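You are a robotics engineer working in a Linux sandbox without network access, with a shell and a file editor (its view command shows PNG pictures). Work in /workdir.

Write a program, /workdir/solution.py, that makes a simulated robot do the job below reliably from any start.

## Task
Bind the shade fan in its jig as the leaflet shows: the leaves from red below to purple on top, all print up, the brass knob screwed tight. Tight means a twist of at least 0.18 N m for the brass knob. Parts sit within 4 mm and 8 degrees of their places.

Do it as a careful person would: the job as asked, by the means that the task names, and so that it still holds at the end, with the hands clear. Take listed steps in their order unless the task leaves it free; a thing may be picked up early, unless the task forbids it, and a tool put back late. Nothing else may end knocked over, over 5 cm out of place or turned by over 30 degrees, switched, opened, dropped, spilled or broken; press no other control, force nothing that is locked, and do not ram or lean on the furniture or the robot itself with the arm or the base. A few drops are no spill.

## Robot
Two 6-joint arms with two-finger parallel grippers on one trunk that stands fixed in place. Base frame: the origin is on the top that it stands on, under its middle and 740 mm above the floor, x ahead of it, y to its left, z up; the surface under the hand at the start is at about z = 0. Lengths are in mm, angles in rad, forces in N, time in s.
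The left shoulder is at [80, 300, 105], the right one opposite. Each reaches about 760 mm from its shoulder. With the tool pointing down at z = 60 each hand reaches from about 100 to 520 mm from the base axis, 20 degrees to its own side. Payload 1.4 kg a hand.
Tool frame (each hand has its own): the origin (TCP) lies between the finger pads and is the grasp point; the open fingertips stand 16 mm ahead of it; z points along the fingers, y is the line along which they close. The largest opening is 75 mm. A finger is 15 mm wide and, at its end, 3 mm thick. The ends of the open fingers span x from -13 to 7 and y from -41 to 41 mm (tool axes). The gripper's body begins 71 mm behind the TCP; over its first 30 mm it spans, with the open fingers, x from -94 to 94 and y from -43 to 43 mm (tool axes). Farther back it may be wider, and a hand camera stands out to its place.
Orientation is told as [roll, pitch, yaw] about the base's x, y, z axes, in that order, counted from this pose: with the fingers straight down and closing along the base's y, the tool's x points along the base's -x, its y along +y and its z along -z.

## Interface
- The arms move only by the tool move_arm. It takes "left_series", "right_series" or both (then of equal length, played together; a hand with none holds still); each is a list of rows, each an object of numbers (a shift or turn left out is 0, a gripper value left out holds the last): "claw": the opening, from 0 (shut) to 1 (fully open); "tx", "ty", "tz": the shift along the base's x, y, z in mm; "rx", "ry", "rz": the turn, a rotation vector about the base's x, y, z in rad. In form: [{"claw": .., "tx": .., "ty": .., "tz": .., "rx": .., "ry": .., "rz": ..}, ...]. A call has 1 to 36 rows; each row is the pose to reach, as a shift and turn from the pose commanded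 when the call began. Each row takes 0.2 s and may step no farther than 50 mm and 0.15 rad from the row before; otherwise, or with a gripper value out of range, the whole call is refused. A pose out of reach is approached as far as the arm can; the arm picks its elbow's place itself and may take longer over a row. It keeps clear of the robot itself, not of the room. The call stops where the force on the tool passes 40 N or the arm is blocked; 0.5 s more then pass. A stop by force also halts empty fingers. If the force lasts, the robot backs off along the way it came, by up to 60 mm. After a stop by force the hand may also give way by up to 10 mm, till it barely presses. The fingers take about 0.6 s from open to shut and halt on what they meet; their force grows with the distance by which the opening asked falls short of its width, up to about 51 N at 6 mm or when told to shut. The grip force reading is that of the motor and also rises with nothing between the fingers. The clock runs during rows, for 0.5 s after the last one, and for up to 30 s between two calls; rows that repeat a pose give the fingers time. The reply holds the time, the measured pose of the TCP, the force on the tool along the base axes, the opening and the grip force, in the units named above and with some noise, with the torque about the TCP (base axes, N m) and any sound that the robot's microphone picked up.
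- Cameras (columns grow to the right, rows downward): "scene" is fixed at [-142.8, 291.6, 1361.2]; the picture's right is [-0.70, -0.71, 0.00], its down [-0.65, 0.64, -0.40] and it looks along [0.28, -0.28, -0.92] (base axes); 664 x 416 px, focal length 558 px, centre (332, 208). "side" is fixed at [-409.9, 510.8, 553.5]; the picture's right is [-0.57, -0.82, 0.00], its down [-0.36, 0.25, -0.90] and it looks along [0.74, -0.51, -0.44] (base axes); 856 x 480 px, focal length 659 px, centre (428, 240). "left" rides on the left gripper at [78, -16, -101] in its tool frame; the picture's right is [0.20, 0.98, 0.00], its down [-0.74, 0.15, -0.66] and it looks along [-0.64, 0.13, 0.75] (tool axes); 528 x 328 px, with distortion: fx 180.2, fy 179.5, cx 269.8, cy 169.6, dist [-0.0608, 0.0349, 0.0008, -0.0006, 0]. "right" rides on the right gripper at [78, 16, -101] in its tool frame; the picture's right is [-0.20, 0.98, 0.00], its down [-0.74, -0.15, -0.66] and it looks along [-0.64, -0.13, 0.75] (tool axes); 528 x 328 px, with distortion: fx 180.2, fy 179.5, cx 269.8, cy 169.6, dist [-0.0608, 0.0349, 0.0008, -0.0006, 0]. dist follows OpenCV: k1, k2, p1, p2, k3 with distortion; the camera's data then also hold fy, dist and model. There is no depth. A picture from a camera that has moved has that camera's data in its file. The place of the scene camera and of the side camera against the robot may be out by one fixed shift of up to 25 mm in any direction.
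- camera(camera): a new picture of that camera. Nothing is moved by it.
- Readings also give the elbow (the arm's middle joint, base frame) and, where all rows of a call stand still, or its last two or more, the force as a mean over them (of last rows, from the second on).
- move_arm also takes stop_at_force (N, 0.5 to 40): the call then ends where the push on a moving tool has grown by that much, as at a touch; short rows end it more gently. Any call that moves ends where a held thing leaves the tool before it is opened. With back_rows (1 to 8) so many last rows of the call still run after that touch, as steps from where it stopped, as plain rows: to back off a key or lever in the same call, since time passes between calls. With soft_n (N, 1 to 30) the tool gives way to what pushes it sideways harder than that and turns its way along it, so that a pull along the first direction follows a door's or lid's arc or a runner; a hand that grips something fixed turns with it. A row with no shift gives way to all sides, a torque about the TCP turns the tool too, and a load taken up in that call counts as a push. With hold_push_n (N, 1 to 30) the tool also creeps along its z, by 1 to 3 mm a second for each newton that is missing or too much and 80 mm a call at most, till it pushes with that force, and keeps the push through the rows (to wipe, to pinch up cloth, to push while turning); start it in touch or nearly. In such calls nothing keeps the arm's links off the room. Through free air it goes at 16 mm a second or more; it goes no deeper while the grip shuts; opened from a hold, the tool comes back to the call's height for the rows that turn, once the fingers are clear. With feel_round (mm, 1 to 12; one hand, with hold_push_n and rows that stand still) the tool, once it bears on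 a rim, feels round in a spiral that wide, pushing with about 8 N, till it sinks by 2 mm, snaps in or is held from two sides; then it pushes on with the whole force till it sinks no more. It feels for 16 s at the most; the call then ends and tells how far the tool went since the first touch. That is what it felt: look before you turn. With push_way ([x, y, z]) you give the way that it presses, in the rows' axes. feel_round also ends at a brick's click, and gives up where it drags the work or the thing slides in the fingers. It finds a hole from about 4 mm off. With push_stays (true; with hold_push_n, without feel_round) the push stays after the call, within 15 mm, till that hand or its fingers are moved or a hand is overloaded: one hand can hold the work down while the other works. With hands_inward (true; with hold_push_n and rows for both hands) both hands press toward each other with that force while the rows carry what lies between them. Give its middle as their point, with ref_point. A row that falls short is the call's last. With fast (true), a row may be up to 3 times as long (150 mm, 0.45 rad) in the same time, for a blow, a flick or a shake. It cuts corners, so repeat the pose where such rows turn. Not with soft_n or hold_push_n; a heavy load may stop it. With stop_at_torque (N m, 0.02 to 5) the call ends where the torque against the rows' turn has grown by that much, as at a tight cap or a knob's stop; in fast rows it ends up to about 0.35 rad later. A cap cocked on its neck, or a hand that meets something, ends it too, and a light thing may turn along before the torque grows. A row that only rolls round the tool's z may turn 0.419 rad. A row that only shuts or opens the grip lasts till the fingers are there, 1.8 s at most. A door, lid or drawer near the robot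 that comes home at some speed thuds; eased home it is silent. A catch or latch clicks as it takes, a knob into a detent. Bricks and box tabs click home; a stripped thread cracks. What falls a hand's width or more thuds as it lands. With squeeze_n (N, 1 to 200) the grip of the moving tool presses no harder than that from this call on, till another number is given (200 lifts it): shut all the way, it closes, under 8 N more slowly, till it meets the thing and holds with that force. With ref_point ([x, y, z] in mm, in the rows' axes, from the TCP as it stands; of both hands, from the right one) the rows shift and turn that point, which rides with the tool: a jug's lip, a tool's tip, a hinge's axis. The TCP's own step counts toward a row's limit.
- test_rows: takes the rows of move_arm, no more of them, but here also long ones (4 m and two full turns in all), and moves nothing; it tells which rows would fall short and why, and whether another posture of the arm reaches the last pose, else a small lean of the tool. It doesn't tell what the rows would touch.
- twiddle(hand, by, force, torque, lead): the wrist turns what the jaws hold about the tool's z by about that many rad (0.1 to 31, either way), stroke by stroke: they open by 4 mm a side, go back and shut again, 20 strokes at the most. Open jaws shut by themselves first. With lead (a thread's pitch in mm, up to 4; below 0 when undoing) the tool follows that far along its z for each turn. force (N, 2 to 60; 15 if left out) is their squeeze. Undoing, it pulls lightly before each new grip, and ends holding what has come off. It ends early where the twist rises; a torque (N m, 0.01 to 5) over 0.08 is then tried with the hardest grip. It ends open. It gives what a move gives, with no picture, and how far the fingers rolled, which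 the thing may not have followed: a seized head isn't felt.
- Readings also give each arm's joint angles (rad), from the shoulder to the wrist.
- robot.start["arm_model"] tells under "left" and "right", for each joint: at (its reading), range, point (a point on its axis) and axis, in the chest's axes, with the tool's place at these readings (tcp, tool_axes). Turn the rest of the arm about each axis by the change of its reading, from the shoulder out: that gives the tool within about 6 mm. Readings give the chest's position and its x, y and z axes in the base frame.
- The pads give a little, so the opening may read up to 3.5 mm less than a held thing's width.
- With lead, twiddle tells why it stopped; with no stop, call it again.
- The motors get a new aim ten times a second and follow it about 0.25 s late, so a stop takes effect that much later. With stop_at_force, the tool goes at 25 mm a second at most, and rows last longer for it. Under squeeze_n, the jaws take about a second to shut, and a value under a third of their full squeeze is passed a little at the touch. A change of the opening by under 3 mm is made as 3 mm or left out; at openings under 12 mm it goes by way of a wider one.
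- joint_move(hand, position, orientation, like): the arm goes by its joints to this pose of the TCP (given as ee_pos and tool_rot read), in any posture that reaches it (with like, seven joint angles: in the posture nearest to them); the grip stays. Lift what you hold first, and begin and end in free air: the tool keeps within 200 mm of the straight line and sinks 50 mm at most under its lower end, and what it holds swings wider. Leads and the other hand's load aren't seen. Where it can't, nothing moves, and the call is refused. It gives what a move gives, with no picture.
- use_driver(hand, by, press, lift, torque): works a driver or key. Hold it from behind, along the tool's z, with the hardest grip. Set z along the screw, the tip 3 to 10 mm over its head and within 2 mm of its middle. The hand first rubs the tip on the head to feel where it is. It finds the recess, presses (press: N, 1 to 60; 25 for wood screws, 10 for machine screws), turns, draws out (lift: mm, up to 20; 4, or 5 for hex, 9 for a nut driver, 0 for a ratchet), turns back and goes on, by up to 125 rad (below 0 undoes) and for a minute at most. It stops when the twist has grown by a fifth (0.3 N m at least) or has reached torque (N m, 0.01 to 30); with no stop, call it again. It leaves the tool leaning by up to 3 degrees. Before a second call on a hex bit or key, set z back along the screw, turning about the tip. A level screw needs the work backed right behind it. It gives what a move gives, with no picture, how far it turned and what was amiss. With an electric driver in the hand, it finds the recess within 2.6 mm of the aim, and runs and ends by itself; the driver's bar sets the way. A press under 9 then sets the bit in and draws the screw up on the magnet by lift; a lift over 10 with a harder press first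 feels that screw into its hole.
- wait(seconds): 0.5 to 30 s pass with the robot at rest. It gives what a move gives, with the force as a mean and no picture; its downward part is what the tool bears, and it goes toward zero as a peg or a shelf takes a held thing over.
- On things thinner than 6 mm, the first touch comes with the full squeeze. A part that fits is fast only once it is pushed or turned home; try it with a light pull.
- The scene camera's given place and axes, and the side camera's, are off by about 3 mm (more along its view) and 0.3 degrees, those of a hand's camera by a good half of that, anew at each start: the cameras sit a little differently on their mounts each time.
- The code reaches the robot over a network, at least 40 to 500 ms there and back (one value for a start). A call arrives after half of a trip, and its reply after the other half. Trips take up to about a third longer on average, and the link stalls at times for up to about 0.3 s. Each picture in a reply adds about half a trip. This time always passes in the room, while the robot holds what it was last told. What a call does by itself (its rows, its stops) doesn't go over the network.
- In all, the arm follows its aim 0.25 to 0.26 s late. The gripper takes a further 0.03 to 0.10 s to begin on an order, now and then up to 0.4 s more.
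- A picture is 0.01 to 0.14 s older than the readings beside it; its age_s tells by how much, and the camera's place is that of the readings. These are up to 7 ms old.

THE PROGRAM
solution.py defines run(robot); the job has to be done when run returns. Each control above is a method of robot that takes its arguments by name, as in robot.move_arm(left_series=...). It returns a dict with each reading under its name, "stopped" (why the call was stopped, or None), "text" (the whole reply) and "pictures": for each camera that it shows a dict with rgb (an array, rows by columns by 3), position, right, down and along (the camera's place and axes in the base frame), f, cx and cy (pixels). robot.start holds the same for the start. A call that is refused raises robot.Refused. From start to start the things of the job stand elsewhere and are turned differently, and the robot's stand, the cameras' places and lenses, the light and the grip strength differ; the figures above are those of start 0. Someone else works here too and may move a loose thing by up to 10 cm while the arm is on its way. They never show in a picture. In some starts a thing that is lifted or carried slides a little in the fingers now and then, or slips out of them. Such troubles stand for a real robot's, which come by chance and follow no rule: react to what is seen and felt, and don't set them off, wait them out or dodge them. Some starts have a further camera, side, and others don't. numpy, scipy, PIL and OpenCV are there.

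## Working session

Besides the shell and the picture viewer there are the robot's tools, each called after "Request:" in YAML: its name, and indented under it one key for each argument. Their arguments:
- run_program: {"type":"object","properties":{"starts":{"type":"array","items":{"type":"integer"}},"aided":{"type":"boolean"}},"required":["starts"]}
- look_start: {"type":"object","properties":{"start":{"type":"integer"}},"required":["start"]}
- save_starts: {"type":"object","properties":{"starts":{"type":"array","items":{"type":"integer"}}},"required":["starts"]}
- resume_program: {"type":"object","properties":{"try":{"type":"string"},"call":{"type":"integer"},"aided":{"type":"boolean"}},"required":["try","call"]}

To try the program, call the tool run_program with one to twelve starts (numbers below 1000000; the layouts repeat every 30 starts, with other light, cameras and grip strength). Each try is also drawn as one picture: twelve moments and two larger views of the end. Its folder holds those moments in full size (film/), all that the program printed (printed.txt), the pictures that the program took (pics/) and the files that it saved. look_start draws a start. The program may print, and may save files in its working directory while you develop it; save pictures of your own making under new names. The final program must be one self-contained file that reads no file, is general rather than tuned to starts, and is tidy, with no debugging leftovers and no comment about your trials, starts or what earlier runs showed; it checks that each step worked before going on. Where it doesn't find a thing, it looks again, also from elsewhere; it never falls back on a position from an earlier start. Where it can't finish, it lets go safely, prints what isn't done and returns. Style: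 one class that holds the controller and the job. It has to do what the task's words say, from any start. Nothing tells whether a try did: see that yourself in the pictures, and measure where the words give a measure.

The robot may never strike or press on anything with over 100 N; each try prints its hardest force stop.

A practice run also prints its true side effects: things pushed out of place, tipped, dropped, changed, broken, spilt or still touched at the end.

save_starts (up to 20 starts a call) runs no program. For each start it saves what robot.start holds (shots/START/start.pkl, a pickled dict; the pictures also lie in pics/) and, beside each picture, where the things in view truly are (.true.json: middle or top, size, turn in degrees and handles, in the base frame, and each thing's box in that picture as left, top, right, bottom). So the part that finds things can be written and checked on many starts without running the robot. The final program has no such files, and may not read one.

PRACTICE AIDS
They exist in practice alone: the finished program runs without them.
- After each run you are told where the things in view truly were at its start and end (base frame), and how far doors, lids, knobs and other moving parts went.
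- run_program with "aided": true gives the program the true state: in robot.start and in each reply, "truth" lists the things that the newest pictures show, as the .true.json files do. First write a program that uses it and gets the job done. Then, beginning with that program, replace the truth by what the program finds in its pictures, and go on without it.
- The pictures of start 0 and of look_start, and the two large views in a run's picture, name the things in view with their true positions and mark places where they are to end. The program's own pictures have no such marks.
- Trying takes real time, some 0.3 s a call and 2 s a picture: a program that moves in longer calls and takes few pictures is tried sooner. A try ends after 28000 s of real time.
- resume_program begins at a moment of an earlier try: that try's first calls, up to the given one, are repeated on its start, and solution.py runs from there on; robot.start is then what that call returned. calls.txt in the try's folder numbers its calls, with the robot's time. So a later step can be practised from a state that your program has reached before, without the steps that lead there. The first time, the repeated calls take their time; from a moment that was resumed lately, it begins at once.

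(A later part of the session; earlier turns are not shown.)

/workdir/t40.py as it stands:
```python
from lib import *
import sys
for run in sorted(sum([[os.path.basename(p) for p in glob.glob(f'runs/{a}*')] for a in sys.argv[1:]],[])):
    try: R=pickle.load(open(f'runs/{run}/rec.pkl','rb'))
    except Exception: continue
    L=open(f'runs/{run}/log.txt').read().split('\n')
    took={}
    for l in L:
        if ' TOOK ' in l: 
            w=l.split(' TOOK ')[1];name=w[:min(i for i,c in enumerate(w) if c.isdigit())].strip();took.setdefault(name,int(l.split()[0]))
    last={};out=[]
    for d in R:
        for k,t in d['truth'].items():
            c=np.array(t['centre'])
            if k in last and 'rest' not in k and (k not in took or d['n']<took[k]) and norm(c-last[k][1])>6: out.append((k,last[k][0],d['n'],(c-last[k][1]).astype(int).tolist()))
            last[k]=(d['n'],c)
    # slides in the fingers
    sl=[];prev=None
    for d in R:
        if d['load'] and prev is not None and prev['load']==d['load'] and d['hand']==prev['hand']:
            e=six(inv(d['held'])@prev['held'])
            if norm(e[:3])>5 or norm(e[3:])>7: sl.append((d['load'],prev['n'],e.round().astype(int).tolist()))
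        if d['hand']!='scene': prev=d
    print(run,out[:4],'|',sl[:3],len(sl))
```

Request:
run_program:
  starts: [3,24,25,27,28,50,30,34,35,37,39,59]
  aided: true

```text
start 3: the program ran to its end; ended at 893 s after 576 calls; force stops 0; side effects: none; picture: runs/028_start3/film.png
truly, at the start (base frame, mm): binding jig middle [229.0, -180.0, 32.0], turned 159.0 degrees; back cover middle [448.0, -237.0, 29.0], turned -112.0 degrees; red shade leaf middle [415.0, 33.0, 16.0], turned -83.0 degrees; orange shade leaf middle [349.0, -389.0, 16.0], turned -93.0 degrees; yellow shade leaf middle [202.0, -378.0, 16.0], turned -92.0 degrees; green shade leaf middle [342.0, 23.0, 16.0], turned -81.0 degrees; teal shade leaf middle [195.0, 3.0, 16.0], turned -80.0 degrees; blue shade leaf middle [275.0, -383.0, 16.0], turned -97.0 degrees; purple shade leaf middle [423.0, -395.0, 16.0], turned -95.0 degrees; front cover middle [268.0, 13.0, 16.0], turned -84.0 degrees; brass knob middle [256.0, -560.0, 7.0], turned 151.0 degrees; leaf rest middle [312.0, -386.0, 7.0], turned -94.0 degrees; cover rest middle [414.0, -158.0, 7.0], turned -94.0 degrees; tape cuttings box middle [575.0, 235.0, 35.0], turned -90.0 degrees; leaflet middle [619.0, -212.0, 133.0], turned -90.0 degrees; leaf rest middle [305.0, 18.0, 7.0], turned -82.0 degrees
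truly, at the end (base frame, mm): binding jig middle [229.0, -180.0, 32.0], turned 159.0 degrees; back cover middle [228.0, -180.0, 44.0], turned 158.0 degrees; red shade leaf middle [228.0, -180.0, 28.0], turned 158.0 degrees; orange shade leaf middle [228.0, -180.0, 32.0], turned 158.0 degrees; yellow shade leaf middle [227.0, -180.0, 36.0], turned 158.0 degrees; green shade leaf middle [227.0, -180.0, 40.0], turned 158.0 degrees; teal shade leaf middle [227.0, -180.0, 44.0], turned 157.0 degrees; blue shade leaf middle [227.0, -180.0, 48.0], turned 158.0 degrees; purple shade leaf middle [228.0, -180.0, 52.0], turned 158.0 degrees; front cover middle [227.0, -180.0, 56.0], turned 158.0 degrees; brass knob middle [287.0, -204.0, 64.0], turned -162.0 degrees; leaf rest middle [312.0, -386.0, 7.0], turned -94.0 degrees
layers 9 wall 1765 cpu 36 ['put back cover'] 1

start 24: the program ran to its end; ended at 875 s after 588 calls; force stops 0; side effects: none; picture: runs/028_start24/film.png
truly, at the start (base frame, mm): binding jig middle [255.0, 307.0, 32.0], turned -169.0 degrees; back cover middle [431.0, 283.0, 37.0], turned 88.0 degrees; red shade leaf middle [336.0, 611.0, 16.0], turned -111.0 degrees; orange shade leaf middle [368.0, 105.0, 16.0], turned -91.0 degrees; yellow shade leaf middle [220.0, 109.0, 16.0], turned -90.0 degrees; green shade leaf middle [266.0, 636.0, 16.0], turned -109.0 degrees; teal shade leaf middle [127.0, 686.0, 16.0], turned -108.0 degrees; blue shade leaf middle [294.0, 107.0, 16.0], turned -95.0 degrees; purple shade leaf middle [441.0, 103.0, 16.0], turned -93.0 degrees; front cover middle [197.0, 661.0, 16.0], turned -112.0 degrees; brass knob middle [192.0, 418.0, 7.0], turned -162.0 degrees; cover rest middle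 [424.0, 336.0, 7.0], turned -94.0 degrees; teal t-shirt middle [429.0, -350.0, 2.0], its own corners (two of the hem, then the upper outer ends) [[660.0, -517.0, 2.0], [660.0, -184.0, 2.0], [314.0, -98.0, 3.0], [314.0, -602.0, 3.0]], the middle of its top edge [226.0, -350.0, 2.0], 100% lying open; leaf rest middle [331.0, 106.0, 7.0], turned -92.0 degrees; leaflet middle [615.0, 434.0, 133.0], turned -90.0 degrees; dye lot cards box middle [615.0, 35.0, 30.0], turned -90.0 degrees
truly, at the end (base frame, mm): binding jig middle [255.0, 307.0, 32.0], turned -169.0 degrees; back cover middle [254.0, 307.0, 44.0], turned -169.0 degrees; red shade leaf middle [254.0, 307.0, 28.0], turned -169.0 degrees; orange shade leaf middle [254.0, 307.0, 32.0], turned -169.0 degrees; yellow shade leaf middle [254.0, 307.0, 36.0], turned -169.0 degrees; green shade leaf middle [254.0, 307.0, 40.0], turned -169.0 degrees; teal shade leaf middle [254.0, 306.0, 44.0], turned -169.0 degrees; blue shade leaf middle [254.0, 307.0, 48.0], turned -169.0 degrees; purple shade leaf middle [254.0, 306.0, 52.0], turned -169.0 degrees; front cover middle [254.0, 306.0, 56.0], turned -169.0 degrees; brass knob middle [317.0, 319.0, 64.0], turned -84.0 degrees; leaf rest middle [231.0, 649.0, 7.0], turned -110.0 degrees
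layers 9 wall 1630 cpu 35 ['put yellow'] 1

start 25: the program ran to its end; ended at 977 s after 676 calls; force stops 0; side effects: none; picture: runs/028_start25/film.png
truly, at the start (base frame, mm): binding jig middle [305.0, -120.0, 32.0], turned -90.0 degrees; back cover middle [439.0, -202.0, 34.0], turned 77.0 degrees; red shade leaf middle [402.0, 117.0, 16.0], turned -92.0 degrees; orange shade leaf middle [362.0, -360.0, 16.0], turned -92.0 degrees; yellow shade leaf middle [215.0, -353.0, 16.0], turned -91.0 degrees; green shade leaf middle [328.0, 119.0, 16.0], turned -90.0 degrees; teal shade leaf middle [180.0, 122.0, 16.0], turned -89.0 degrees; blue shade leaf middle [288.0, -357.0, 16.0], turned -96.0 degrees; purple shade leaf middle [436.0, -364.0, 16.0], turned -94.0 degrees; front cover middle [254.0, 120.0, 16.0], turned -93.0 degrees; brass knob middle [167.0, -71.0, 7.0], turned 30.0 degrees; leaf rest middle [325.0, -358.0, 7.0], turned -93.0 degrees; tape cuttings box middle [575.0, 335.0, 35.0], turned -90.0 degrees; cover rest middle [421.0, -127.0, 7.0], turned -93.0 degrees; leaf rest middle [291.0, 119.0, 7.0], turned -91.0 degrees; leaflet middle [609.0, -117.0, 133.0], turned -87.0 degrees
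truly, at the end (base frame, mm): binding jig middle [305.0, -120.0, 32.0], turned -90.0 degrees; back cover middle [305.0, -121.0, 44.0], turned -91.0 degrees; red shade leaf middle [305.0, -121.0, 28.0], turned -90.0 degrees; orange shade leaf middle [305.0, -121.0, 32.0], turned -90.0 degrees; yellow shade leaf middle [305.0, -122.0, 36.0], turned -90.0 degrees; green shade leaf middle [306.0, -121.0, 40.0], turned -90.0 degrees; teal shade leaf middle [305.0, -121.0, 44.0], turned -90.0 degrees; blue shade leaf middle [306.0, -122.0, 48.0], turned -90.0 degrees; purple shade leaf middle [305.0, -122.0, 52.0], turned -90.0 degrees; front cover middle [305.0, -122.0, 56.0], turned -90.0 degrees; brass knob middle [306.0, -57.0, 64.0], turned 118.0 degrees; leaf rest middle [326.0, -358.0, 7.0], turned -93.0 degrees
layers 9 wall 1832 cpu 40 ['knob: the knob is not where it was'] 1

start 27: the program ran to its end; ended at 1682 s after 1210 calls; force stops 0; side effects: none; picture: runs/028_start27/film.png
truly, at the start (base frame, mm): binding jig middle [195.0, -37.0, 32.0], turned -173.0 degrees; back cover middle [420.0, -33.0, 25.0], turned 91.0 degrees; red shade leaf middle [380.0, 168.0, 16.0], turned -88.0 degrees; orange shade leaf middle [319.0, -335.0, 16.0], turned -69.0 degrees; yellow shade leaf middle [179.0, -385.0, 16.0], turned -68.0 degrees; green shade leaf middle [306.0, 164.0, 16.0], turned -86.0 degrees; teal shade leaf middle [158.0, 156.0, 16.0], turned -85.0 degrees; blue shade leaf middle [249.0, -360.0, 16.0], turned -73.0 degrees; purple shade leaf middle [388.0, -310.0, 16.0], turned -71.0 degrees; front cover middle [232.0, 160.0, 16.0], turned -89.0 degrees; brass knob middle [232.0, -147.0, 7.0], turned -32.0 degrees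; leaf rest middle [284.0, -347.0, 7.0], turned -70.0 degrees; tape cuttings box middle [525.0, 385.0, 35.0], turned -90.0 degrees; leaf rest middle [269.0, 162.0, 7.0], turned -87.0 degrees; dye lot cards box middle [565.0, -415.0, 30.0], turned -90.0 degrees; cover rest middle [364.0, -69.0, 7.0], turned -97.0 degrees
truly, at the end (base frame, mm): binding jig middle [195.0, -37.0, 32.0], turned -173.0 degrees; back cover middle [195.0, -37.0, 44.0], turned -173.0 degrees; red shade leaf middle [195.0, -37.0, 28.0], turned -174.0 degrees; orange shade leaf middle [195.0, -37.0, 32.0], turned -173.0 degrees; yellow shade leaf middle [195.0, -37.0, 36.0], turned -173.0 degrees; green shade leaf middle [195.0, -36.0, 40.0], turned -173.0 degrees; teal shade leaf middle [195.0, -37.0, 44.0], turned -173.0 degrees; blue shade leaf middle [194.0, -37.0, 48.0], turned -173.0 degrees; purple shade leaf middle [194.0, -37.0, 52.0], turned -173.0 degrees; front cover middle [195.0, -36.0, 56.0], turned -173.0 degrees; brass knob middle [258.0, -29.0, 64.0], turned 109.0 degrees; leaf rest middle [284.0, -347.0, 7.0], turned -70.0 degrees
layers 9 wall 3327 cpu 83 ['back cover: the back cover does not lie right', 'put yellow', 'green: the green does not go onto the post', 'put green'] 4

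start 28: the program ran to its end; ended at 1384 s after 764 calls; force stops 0; side effects: none; picture: runs/028_start28/film.png
truly, at the start (base frame, mm): binding jig middle [301.0, -146.0, 32.0], turned -93.0 degrees; back cover middle [201.0, -187.0, 22.0], turned -86.0 degrees; red shade leaf middle [437.0, 118.0, 16.0], turned -84.0 degrees; orange shade leaf middle [311.0, -394.0, 16.0], turned -77.0 degrees; yellow shade leaf middle [166.0, -425.0, 16.0], turned -76.0 degrees; green shade leaf middle [363.0, 109.0, 16.0], turned -82.0 degrees; teal shade leaf middle [217.0, 90.0, 16.0], turned -81.0 degrees; blue shade leaf middle [238.0, -410.0, 16.0], turned -81.0 degrees; purple shade leaf middle [383.0, -379.0, 16.0], turned -79.0 degrees; front cover middle [290.0, 99.0, 16.0], turned -85.0 degrees; brass knob middle [454.0, -270.0, 7.0], turned -158.0 degrees; tape cuttings box middle [575.0, 335.0, 35.0], turned -90.0 degrees; leaf rest middle [275.0, -402.0, 7.0], turned -78.0 degrees; cover rest middle [410.0, -120.0, 7.0], turned -90.0 degrees; leaf rest middle [327.0, 104.0, 7.0], turned -83.0 degrees; dye lot cards box middle [615.0, -465.0, 30.0], turned -90.0 degrees
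truly, at the end (base frame, mm): binding jig middle [301.0, -146.0, 32.0], turned -93.0 degrees; back cover middle [301.0, -147.0, 44.0], turned -94.0 degrees; red shade leaf middle [301.0, -147.0, 28.0], turned -94.0 degrees; orange shade leaf middle [301.0, -147.0, 32.0], turned -94.0 degrees; yellow shade leaf middle [300.0, -148.0, 36.0], turned -94.0 degrees; green shade leaf middle [302.0, -148.0, 40.0], turned -94.0 degrees; teal shade leaf middle [301.0, -147.0, 44.0], turned -94.0 degrees; blue shade leaf middle [301.0, -148.0, 48.0], turned -94.0 degrees; purple shade leaf middle [301.0, -148.0, 52.0], turned -94.0 degrees; front cover middle [302.0, -146.0, 56.0], turned -94.0 degrees; brass knob middle [306.0, -83.0, 64.0], turned -35.0 degrees; leaf rest middle [275.0, -402.0, 7.0], turned -78.0 degrees
layers 9 wall 2601 cpu 67 ['put yellow', 'put blue', 'knob: the arm stopped: stopped in row 6 (right hand): th'] 3

start 50: the program ran to its end; ended at 1237 s after 749 calls; force stops 0; side effects: none; picture: runs/028_start50/film.png
truly, at the start (base frame, mm): binding jig middle [300.0, -142.0, 32.0], turned 82.0 degrees; back cover middle [406.0, -194.0, 36.0], turned -84.0 degrees; red shade leaf middle [374.0, 122.0, 16.0], turned -91.0 degrees; orange shade leaf middle [353.0, -383.0, 16.0], turned -87.0 degrees; yellow shade leaf middle [205.0, -387.0, 16.0], turned -86.0 degrees; green shade leaf middle [300.0, 123.0, 16.0], turned -89.0 degrees; teal shade leaf middle [152.0, 124.0, 16.0], turned -88.0 degrees; blue shade leaf middle [279.0, -385.0, 16.0], turned -91.0 degrees; purple shade leaf middle [427.0, -380.0, 16.0], turned -89.0 degrees; front cover middle [226.0, 123.0, 16.0], turned -92.0 degrees; brass knob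 middle [159.0, -233.0, 7.0], turned 167.0 degrees; cover rest middle [406.0, -194.0, 7.0], turned -84.0 degrees; leaf rest middle [316.0, -384.0, 7.0], turned -88.0 degrees; tape cuttings box middle [575.0, 335.0, 35.0], turned -90.0 degrees; leaf rest middle [263.0, 123.0, 7.0], turned -90.0 degrees; dye lot cards box middle [615.0, -465.0, 30.0], turned -90.0 degrees
truly, at the end (base frame, mm): binding jig middle [300.0, -142.0, 32.0], turned 82.0 degrees; back cover middle [300.0, -143.0, 44.0], turned 81.0 degrees; red shade leaf middle [300.0, -143.0, 28.0], turned 81.0 degrees; orange shade leaf middle [300.0, -142.0, 32.0], turned 81.0 degrees; yellow shade leaf middle [299.0, -143.0, 36.0], turned 81.0 degrees; green shade leaf middle [299.0, -144.0, 40.0], turned 81.0 degrees; teal shade leaf middle [300.0, -144.0, 44.0], turned 81.0 degrees; blue shade leaf middle [299.0, -144.0, 48.0], turned 81.0 degrees; purple shade leaf middle [299.0, -144.0, 52.0], turned 81.0 degrees; front cover middle [299.0, -144.0, 56.0], turned 81.0 degrees; brass knob middle [289.0, -206.0, 64.0], turned -86.0 degrees; leaf rest middle [315.0, -384.0, 7.0], turned -88.0 degrees
layers 9 wall 2257 cpu 51 ['put red', 'put green', 'put teal', 'purple: the arm stopped: stopped in row 6 (right hand): th', 'put front cover'] 5

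start 30: the program ran to its end; ended at 1073 s after 663 calls; force stops 0; side effects: none; picture: runs/028_start30/film.png
truly, at the start (base frame, mm): binding jig middle [237.0, -124.0, 32.0], turned 168.0 degrees; back cover middle [452.0, -86.0, 36.0], turned -94.0 degrees; red shade leaf middle [352.0, 118.0, 16.0], turned -93.0 degrees; orange shade leaf middle [362.0, -383.0, 16.0], turned -110.0 degrees; yellow shade leaf middle [223.0, -331.0, 16.0], turned -109.0 degrees; green shade leaf middle [278.0, 121.0, 16.0], turned -91.0 degrees; teal shade leaf middle [130.0, 126.0, 16.0], turned -90.0 degrees; blue shade leaf middle [293.0, -357.0, 16.0], turned -114.0 degrees; purple shade leaf middle [431.0, -409.0, 16.0], turned -112.0 degrees; front cover middle [204.0, 123.0, 16.0], turned -94.0 degrees; brass knob middle [328.0, 0.0, 7.0], turned -60.0 degrees; leaf rest middle [327.0, -370.0, 7.0], turned -111.0 degrees; tape cuttings box middle [575.0, 335.0, 35.0], turned -90.0 degrees; cover rest middle [452.0, -86.0, 7.0], turned -94.0 degrees; leaf rest middle [241.0, 122.0, 7.0], turned -92.0 degrees; leaflet middle [612.0, -141.0, 133.0], turned -91.0 degrees
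truly, at the end (base frame, mm): binding jig middle [237.0, -124.0, 32.0], turned 168.0 degrees; back cover middle [236.0, -124.0, 44.0], turned 167.0 degrees; red shade leaf middle [236.0, -124.0, 28.0], turned 168.0 degrees; orange shade leaf middle [236.0, -124.0, 32.0], turned 167.0 degrees; yellow shade leaf middle [235.0, -124.0, 36.0], turned 167.0 degrees; green shade leaf middle [236.0, -124.0, 40.0], turned 167.0 degrees; teal shade leaf middle [235.0, -124.0, 44.0], turned 168.0 degrees; blue shade leaf middle [235.0, -124.0, 48.0], turned 167.0 degrees; purple shade leaf middle [235.0, -124.0, 52.0], turned 167.0 degrees; front cover middle [236.0, -124.0, 56.0], turned 167.0 degrees; brass knob middle [298.0, -138.0, 64.0], turned 74.0 degrees; leaf rest middle [327.0, -370.0, 7.0], turned -111.0 degrees
layers 9 wall 1928 cpu 68 ['put back cover'] 1

start 34: the program ran to its end; ended at 1073 s after 706 calls; force stops 0; side effects: none; picture: runs/028_start34/film.png
truly, at the start (base frame, mm): binding jig middle [305.0, -120.0, 32.0], turned -90.0 degrees; back cover middle [451.0, -87.0, 35.0], turned -100.0 degrees; red shade leaf middle [387.0, 124.0, 16.0], turned -81.0 degrees; orange shade leaf middle [363.0, -391.0, 16.0], turned -104.0 degrees; yellow shade leaf middle [220.0, -352.0, 16.0], turned -103.0 degrees; green shade leaf middle [314.0, 111.0, 16.0], turned -79.0 degrees; teal shade leaf middle [168.0, 86.0, 16.0], turned -78.0 degrees; blue shade leaf middle [292.0, -372.0, 16.0], turned -108.0 degrees; purple shade leaf middle [435.0, -411.0, 16.0], turned -106.0 degrees; front cover middle [241.0, 99.0, 16.0], turned -82.0 degrees; brass knob middle [101.0, -86.0, 7.0], turned -74.0 degrees; leaf rest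 middle [327.0, -381.0, 7.0], turned -105.0 degrees; tape cuttings box middle [575.0, 335.0, 35.0], turned -90.0 degrees; cover rest middle [418.0, -84.0, 7.0], turned -82.0 degrees; leaf rest middle [278.0, 105.0, 7.0], turned -80.0 degrees; leaflet middle [608.0, -112.0, 133.0], turned -88.0 degrees
truly, at the end (base frame, mm): binding jig middle [305.0, -120.0, 32.0], turned -90.0 degrees; back cover middle [305.0, -119.0, 44.0], turned -91.0 degrees; red shade leaf middle [305.0, -120.0, 28.0], turned -91.0 degrees; orange shade leaf middle [305.0, -119.0, 32.0], turned -90.0 degrees; yellow shade leaf middle [305.0, -119.0, 36.0], turned -90.0 degrees; green shade leaf middle [305.0, -119.0, 40.0], turned -90.0 degrees; teal shade leaf middle [305.0, -119.0, 44.0], turned -90.0 degrees; blue shade leaf middle [305.0, -120.0, 48.0], turned -90.0 degrees; purple shade leaf middle [306.0, -119.0, 52.0], turned -90.0 degrees; front cover middle [305.0, -119.0, 56.0], turned -90.0 degrees; brass knob middle [305.0, -55.0, 64.0], turned -17.0 degrees; leaf rest middle [327.0, -381.0, 7.0], turned -105.0 degrees
layers 9 wall 1976 cpu 44 ['put back cover'] 1

start 35: the program ran to its end; ended at 1190 s after 686 calls; force stops 0; side effects: none; picture: runs/028_start35/film.png
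truly, at the start (base frame, mm): binding jig middle [305.0, -170.0, 32.0], turned -90.0 degrees; back cover middle [182.0, -127.0, 22.0], turned 53.0 degrees; red shade leaf middle [362.0, 50.0, 16.0], turned -97.0 degrees; orange shade leaf middle [336.0, -439.0, 16.0], turned -90.0 degrees; yellow shade leaf middle [188.0, -437.0, 16.0], turned -89.0 degrees; green shade leaf middle [288.0, 58.0, 16.0], turned -95.0 degrees; teal shade leaf middle [141.0, 73.0, 16.0], turned -94.0 degrees; blue shade leaf middle [262.0, -438.0, 16.0], turned -94.0 degrees; purple shade leaf middle [410.0, -440.0, 16.0], turned -92.0 degrees; front cover middle [215.0, 65.0, 16.0], turned -98.0 degrees; brass knob middle [153.0, -82.0, 7.0], turned 6.0 degrees; tape cuttings box middle [575.0, 285.0, 35.0], turned -90.0 degrees; leaf rest middle [299.0, -438.0, 7.0], turned -91.0 degrees; leaf rest middle [251.0, 62.0, 7.0], turned -96.0 degrees; teal t-shirt middle [429.0, -900.0, 2.0], its own corners (two of the hem, then the upper outer ends) [[660.0, -1067.0, 2.0], [660.0, -734.0, 2.0], [314.0, -648.0, 3.0], [314.0, -1152.0, 3.0]], the middle of its top edge [226.0, -900.0, 2.0], 100% lying open; dye lot cards box middle [615.0, -515.0, 30.0], turned -90.0 degrees
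truly, at the end (base frame, mm): binding jig middle [305.0, -170.0, 32.0], turned -90.0 degrees; back cover middle [305.0, -170.0, 44.0], turned -91.0 degrees; red shade leaf middle [305.0, -170.0, 28.0], turned -90.0 degrees; orange shade leaf middle [305.0, -171.0, 32.0], turned -90.0 degrees; yellow shade leaf middle [305.0, -171.0, 36.0], turned -90.0 degrees; green shade leaf middle [305.0, -171.0, 40.0], turned -90.0 degrees; teal shade leaf middle [305.0, -170.0, 44.0], turned -90.0 degrees; blue shade leaf middle [305.0, -171.0, 48.0], turned -90.0 degrees; purple shade leaf middle [305.0, -170.0, 52.0], turned -90.0 degrees; front cover middle [305.0, -170.0, 56.0], turned -90.0 degrees; brass knob middle [305.0, -106.0, 64.0], turned 71.0 degrees; leaf rest middle [299.0, -438.0, 7.0], turned -91.0 degrees
layers 9 wall 2064 cpu 52 ['back cover: the jig is not where it was', 'put back cover', 'blue: the arm stopped: stopped in row 8 (right hand): th'] 3

start 37: the program ran to its end; ended at 1196 s after 743 calls; force stops 0; side effects: none; picture: runs/028_start37/film.png
truly, at the start (base frame, mm): binding jig middle [255.0, -170.0, 32.0], turned -90.0 degrees; back cover middle [350.0, -130.0, 30.0], turned 86.0 degrees; red shade leaf middle [354.0, 146.0, 16.0], turned -75.0 degrees; orange shade leaf middle [293.0, -444.0, 16.0], turned -80.0 degrees; yellow shade leaf middle [147.0, -466.0, 16.0], turned -79.0 degrees; green shade leaf middle [283.0, 125.0, 16.0], turned -73.0 degrees; teal shade leaf middle [141.0, 83.0, 16.0], turned -72.0 degrees; blue shade leaf middle [220.0, -455.0, 16.0], turned -84.0 degrees; purple shade leaf middle [367.0, -433.0, 16.0], turned -82.0 degrees; front cover middle [212.0, 104.0, 16.0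], turned -76.0 degrees; brass knob middle [141.0, -196.0, 7.0], turned 91.0 degrees; tape cuttings box middle [525.0, 285.0, 35.0], turned -90.0 degrees; cover rest middle [386.0, -187.0, 7.0], turned -95.0 degrees; leaflet middle [547.0, -137.0, 133.0], turned -90.0 degrees; leaf rest middle [257.0, -449.0, 7.0], turned -81.0 degrees; leaf rest middle [247.0, 115.0, 7.0], turned -74.0 degrees
truly, at the end (base frame, mm): binding jig middle [255.0, -170.0, 32.0], turned -90.0 degrees; back cover middle [255.0, -171.0, 44.0], turned -91.0 degrees; red shade leaf middle [255.0, -171.0, 28.0], turned -91.0 degrees; orange shade leaf middle [255.0, -171.0, 32.0], turned -91.0 degrees; yellow shade leaf middle [255.0, -171.0, 36.0], turned -91.0 degrees; green shade leaf middle [255.0, -170.0, 40.0], turned -91.0 degrees; teal shade leaf middle [255.0, -171.0, 44.0], turned -90.0 degrees; blue shade leaf middle [255.0, -171.0, 48.0], turned -91.0 degrees; purple shade leaf middle [255.0, -171.0, 52.0], turned -91.0 degrees; front cover middle [255.0, -170.0, 56.0], turned -91.0 degrees; brass knob middle [256.0, -107.0, 64.0], turned -179.0 degrees; leaf rest middle [257.0, -449.0, 7.0], turned -82.0 degrees
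layers 9 wall 2270 cpu 44 ['put orange', 'put yellow', 'put blue', 'purple: the arm stopped: stopped in row 5 (right hand): th'] 4

start 39: the program ran to its end; ended at 1103 s after 752 calls; force stops 0; side effects: none; picture: runs/028_start39/film.png
truly, at the start (base frame, mm): binding jig middle [254.0, 444.0, 32.0], turned 20.0 degrees; back cover middle [246.0, 294.0, 22.0], turned -7.0 degrees; red shade leaf middle [414.0, 633.0, 16.0], turned -90.0 degrees; orange shade leaf middle [360.0, 121.0, 16.0], turned -91.0 degrees; yellow shade leaf middle [212.0, 126.0, 16.0], turned -90.0 degrees; green shade leaf middle [340.0, 632.0, 16.0], turned -88.0 degrees; teal shade leaf middle [192.0, 630.0, 16.0], turned -87.0 degrees; blue shade leaf middle [286.0, 123.0, 16.0], turned -95.0 degrees; purple shade leaf middle [434.0, 118.0, 16.0], turned -93.0 degrees; front cover middle [266.0, 631.0, 16.0], turned -91.0 degrees; brass knob middle [92.0, 171.0, 7.0], turned -134.0 degrees; teal t-shirt middle [429.0, -350.0, 2.0], its own corners (two of the hem, then the upper outer ends) [[660.0, -517.0, 2.0], [660.0, -184.0, 2.0], [314.0, -98.0, 3.0], [314.0, -602.0, 3.0]], the middle of its top edge [226.0, -350.0, 2.0], 100% lying open; cover rest middle [410.0, 380.0, 7.0], turned -90.0 degrees; leaf rest middle [323.0, 122.0, 7.0], turned -92.0 degrees; leaflet middle [603.0, 386.0, 133.0], turned -88.0 degrees; dye lot cards box middle [615.0, 35.0, 30.0], turned -90.0 degrees
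truly, at the end (base frame, mm): binding jig middle [254.0, 444.0, 32.0], turned 20.0 degrees; back cover middle [254.0, 444.0, 44.0], turned 19.0 degrees; red shade leaf middle [254.0, 445.0, 28.0], turned 19.0 degrees; orange shade leaf middle [254.0, 444.0, 32.0], turned 19.0 degrees; yellow shade leaf middle [254.0, 444.0, 36.0], turned 19.0 degrees; green shade leaf middle [254.0, 444.0, 40.0], turned 20.0 degrees; teal shade leaf middle [254.0, 445.0, 44.0], turned 19.0 degrees; blue shade leaf middle [254.0, 444.0, 48.0], turned 20.0 degrees; purple shade leaf middle [254.0, 444.0, 52.0], turned 20.0 degrees; front cover middle [254.0, 444.0, 56.0], turned 19.0 degrees; brass knob middle [194.0, 423.0, 64.0], turned 51.0 degrees; leaf rest middle [303.0, 632.0, 7.0], turned -89.0 degrees; cover rest middle [410.0, 380.0, 7.0], turned -90.0 degrees
layers 9 wall 2028 cpu 46 ['put red', 'put green', 'put teal', 'put front cover'] 4

start 59: the program ran to its end; ended at 838 s after 590 calls; force stops 0; side effects: none; picture: runs/028_start59/film.png
truly, at the start (base frame, mm): binding jig middle [305.0, 380.0, 32.0], turned -90.0 degrees; back cover middle [436.0, 377.0, 36.0], turned -68.0 degrees; red shade leaf middle [308.0, 594.0, 16.0], turned -118.0 degrees; orange shade leaf middle [304.0, 84.0, 16.0], turned -111.0 degrees; yellow shade leaf middle [167.0, 139.0, 16.0], turned -110.0 degrees; green shade leaf middle [242.0, 627.0, 16.0], turned -116.0 degrees; teal shade leaf middle [109.0, 694.0, 16.0], turned -115.0 degrees; blue shade leaf middle [235.0, 111.0, 16.0], turned -115.0 degrees; purple shade leaf middle [373.0, 56.0, 16.0], turned -113.0 degrees; front cover middle [176.0, 661.0, 16.0], turned -119.0 degrees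; brass knob middle [217.0, 405.0, 7.0], turned 171.0 degrees; cover rest middle [410.0, 342.0, 7.0], turned -104.0 degrees; teal t-shirt middle [429.0, -350.0, 2.0], its own corners (two of the hem, then the upper outer ends) [[660.0, -517.0, 2.0], [660.0, -184.0, 2.0], [314.0, -98.0, 3.0], [314.0, -602.0, 3.0]], the middle of its top edge [226.0, -350.0, 2.0], 100% lying open; leaflet middle [612.0, 413.0, 133.0], turned -89.0 degrees; leaf rest middle [270.0, 98.0, 7.0], turned -112.0 degrees; dye lot cards box middle [615.0, 35.0, 30.0], turned -90.0 degrees
truly, at the end (base frame, mm): binding jig middle [305.0, 380.0, 32.0], turned -90.0 degrees; back cover middle [305.0, 381.0, 44.0], turned -91.0 degrees; red shade leaf middle [305.0, 381.0, 28.0], turned -91.0 degrees; orange shade leaf middle [305.0, 381.0, 32.0], turned -91.0 degrees; yellow shade leaf middle [305.0, 381.0, 36.0], turned -91.0 degrees; green shade leaf middle [305.0, 380.0, 40.0], turned -91.0 degrees; teal shade leaf middle [306.0, 381.0, 44.0], turned -91.0 degrees; blue shade leaf middle [305.0, 382.0, 48.0], turned -90.0 degrees; purple shade leaf middle [305.0, 382.0, 52.0], turned -90.0 degrees; front cover middle [305.0, 382.0, 56.0], turned -90.0 degrees; brass knob middle [306.0, 445.0, 64.0], turned 163.0 degrees; leaf rest middle [209.0, 644.0, 7.0], turned -117.0 degrees; cover rest middle [410.0, 342.0, 7.0], turned -104.0 degrees
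layers 9 wall 1704 cpu 34 [] 0
```

```bash
cd /workdir; cp -r src old/src028; python3 t40.py 028 | cut -c1-250; for s in 50 35 37 28 25; do echo == $s; grep -E "TROUBLE|TOOK|LOCATED|THREADED|CHECK" runs/028_start$s/log.txt | grep -A3 -B1 TROUBLE | cut -c1-260 | sed 's/; the commanded pose is now the measured one//'; done
```

```text
028_start24 [] | [] 0
028_start25 [('knob', 437, 441, [25, -59, 0]), ('knob', 441, 447, [3, -9, 0])] | [] 0
028_start27 [] | [('purple', 788, [0, 0, 8, 0, -1, 0])] 1
028_start28 [('leaflet', 568, 573, [4, 7, 0])] | [] 0
028_start3 [] | [] 0
028_start30 [] | [('teal', 308, [-2, -2, -5, 0, -1, 0])] 1
028_start34 [] | [] 0
028_start35 [] | [] 0
028_start37 [] | [('purple', 466, [3, 0, 5, -1, -3, 0])] 1
028_start39 [] | [('red', 111, [-5, 3, 2, -1, -1, 0]), ('green', 258, [-5, 3, 2, -1, -1, 1])] 2
028_start50 [] | [('green', 209, [-1, -5, 2, -1, -1, -1]), ('front cover', 477, [-1, -5, 2, -1, -2, 0])] 2
028_start59 [] | [] 0
== 50
410 652 TOOK purple 41.30 [ 0.3  0.  -0.7  0.3 -0.1  0.2]
413 657 TROUBLE purple RuntimeError('the arm stopped: stopped in row 6 (right hand): the held thing left the tool') @ ['lay_plate', 'thread', 'thread', 'approach', 'travel', 'move', 'move', 'play']
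419 666 LOCATED jig right [ 302.3 -137.1    1.4   -1.2   -1.2   84.9] TRUE [300.0, -142.0, 32.0] 82.0 tilt 0 z [0.0, 64.0]
425 672 LOCATED purple right [ 426.9 -358.2   14.     0.8    0.7  -72.9] TRUE [424.0, -358.0, 16.0] -75.0 tilt 0 z [14.0, 18.0]
443 700 TOOK purple 41.00 [-0.9 -0.  -3.3 -0.2 -0.3 -0.1]
== 35
30 65 TOOK back cover 4.50 [-1.1  0.   1.4 -0.6  0.2 -0.1]
42 87 TROUBLE back cover RuntimeError('the jig is not where it was') @ ['seat_cover', 'watch', 'watch', 'refind']
57 110 LOCATED jig right [ 304.3 -172.7    0.6    0.3   -0.4  -87. ] TRUE [305.0, -170.0, 32.0] -90.0 tilt 0 z [0.0, 64.0]
60 115 LOCATED back cover right [ 238.4 -620.6    2.5   -4.9   -2.7 -149.1] TRUE [243.0, -624.0, 22.0] -151.0 tilt 0 z [0.0, 45.0]
75 143 TOOK back cover 4.50 [ 0.9 -0.   1.   0.6  0.8  0.2]
--
331 548 TOOK blue 41.00 [ 0.7  0.  -1.   0.1 -0.1 -0.1]
334 552 TROUBLE blue RuntimeError('the arm stopped: stopped in row 8 (right hand): the held thing left the tool') @ ['lay_plate', 'thread', 'thread', 'approach', 'travel', 'move', 'move', 'play']
340 562 LOCATED jig right [ 305.2 -172.8    1.3    0.4   -0.5  -87. ] TRUE [305.0, -170.0, 32.0] -90.0 tilt 0 z [0.0, 64.0]
346 568 LOCATED blue right [ 286.2 -326.4   30.9   -2.    12.8  -87.2] TRUE [290.0, -325.0, 31.0] -90.0 tilt 13 z [12.0, 51.0]
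364 592 TOOK blue 41.20 [-0.1 -0.   0.4  0.1  0.  -0. ]
== 37
436 666 TOOK purple 41.30 [-0.9 -0.  -0.6 -0.9 -0.3 -0. ]
437 669 TROUBLE purple RuntimeError('the arm stopped: stopped in row 5 (right hand): the held thing left the tool') @ ['rise', 'move', 'move', 'play']
443 676 LOCATED jig right [ 249.9 -171.4   -1.7   -1.4    0.4  -94.9] TRUE [255.0, -170.0, 32.0] -90.0 tilt 0 z [0.0, 64.0]
446 682 LOCATED purple right [ 361.6 -428.1   12.1   -2.3    3.4  -87.5] TRUE [360.0, -432.0, 16.0] -82.0 tilt 0 z [14.0, 18.0]
464 709 TOOK purple 41.30 [-0.8 -0.  -2.  -0.5 -0.1 -0.2]
== 28
524 893 TOOK knob 27.00 [-1.1  0.  -1.6  0.2 -0.1 -0.2]
525 895 TROUBLE knob RuntimeError('the arm stopped: stopped in row 6 (right hand): the held thing left the tool') @ ['rise', 'move', 'move', 'play']
531 903 LOCATED jig right [ 301.5 -148.4    3.7    0.6   -0.3  -92.7] TRUE [301.0, -146.0, 32.0] -93.0 tilt 0 z [0.0, 64.0]
534 907 LOCATED knob right [ 480.3 -281.6   -5.4    1.8   -2.4   -0.1] TRUE [479.0, -278.0, 7.0] -170.0 tilt 0 z [0.0, 13.0]
571 961 TOOK knob 26.50 [-3.6 -0.  -4.5  0.  -1.2  0.7]
== 25
407 560 LOCATED knob right [170.7 -53.8  -3.6   4.6  -2.6  -0.1] TRUE [167.0, -71.0, 7.0] 30.0 tilt 0 z [0.0, 13.0]
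441 587 TROUBLE knob RuntimeError('the knob is not where it was') @ ['take', 'take', 'refind']
447 595 LOCATED jig right [ 312.8 -114.1   -0.9    3.6    0.3  -91.2] TRUE [305.0, -120.0, 32.0] -90.0 tilt 0 z [0.0, 64.0]
450 597 LOCATED knob right [ 200.7 -125.5   -1.2    3.2   -2.8   -0.1] TRUE [195.0, -139.0, 7.0] 23.0 tilt 0 z [0.0, 13.0]
487 634 TOOK knob 26.60 [-1.8 -0.  -3.6 -0.1  0.1  0. ]
```

```bash
cd /workdir && ls && cat build.sh && wc -l src/*.py
```

```text
D.npy
an1.py
an2.py
arm0.py
ba.py
build.sh
cal.py
cal2.py
cal_jig.py
crop.py
ctl0.py
dev.py
e1.py
e2.py
e3.py
e4.py
ed.py
feas.py
fing.py
kin.py
knobfits.pkl
knobfits0.pkl
knobfits1.pkl
lib.py
mont.py
o1.txt
o2.txt
off.pkl
old
pics
plot.py
resume.pkl
runs
selff.pkl
selfs.pkl
shots
solution.py
src
start0
t1.py
t10.py
t11.py
t12.py
t13.py
t14.py
t15.py
t16.py
t17.py
t18.py
t19.py
t2.py
t20.py
t21.py
t22.py
t23.py
t24.py
t25.py
t26.py
t27.py
t28.py
t29.py
t3.py
t30.py
t31.py
t32.py
t33.py
t33_0.txt
t33_1.txt
t34.py
t34_0.txt
t34_1.txt
t35.py
t36.py
t37.py
t38.py
t39.py
t4.py
t40.py
t41.py
t5.py
t6.py
t7.py
t8.py
t9.py
tab.py
tr.py
track0.pkl
track1.pkl
v
vis0.py
xbase.py
zoom.py
cd /workdir; cat src/a_geo.py src/b_vis.py $(ls src/c_find.py 2>/dev/null) src/d_job.py src/x_dev.py src/x_run.py > solution.py; python3 -c "import solution"
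  118 src/a_geo.py
  295 src/b_vis.py
  159 src/c_find.py
  954 src/d_job.py
   12 src/x_dev.py
  105 src/x_exp1.py
   24 src/x_knob.py
  108 src/x_run.py
   16 src/x_self.py
 1791 total
```

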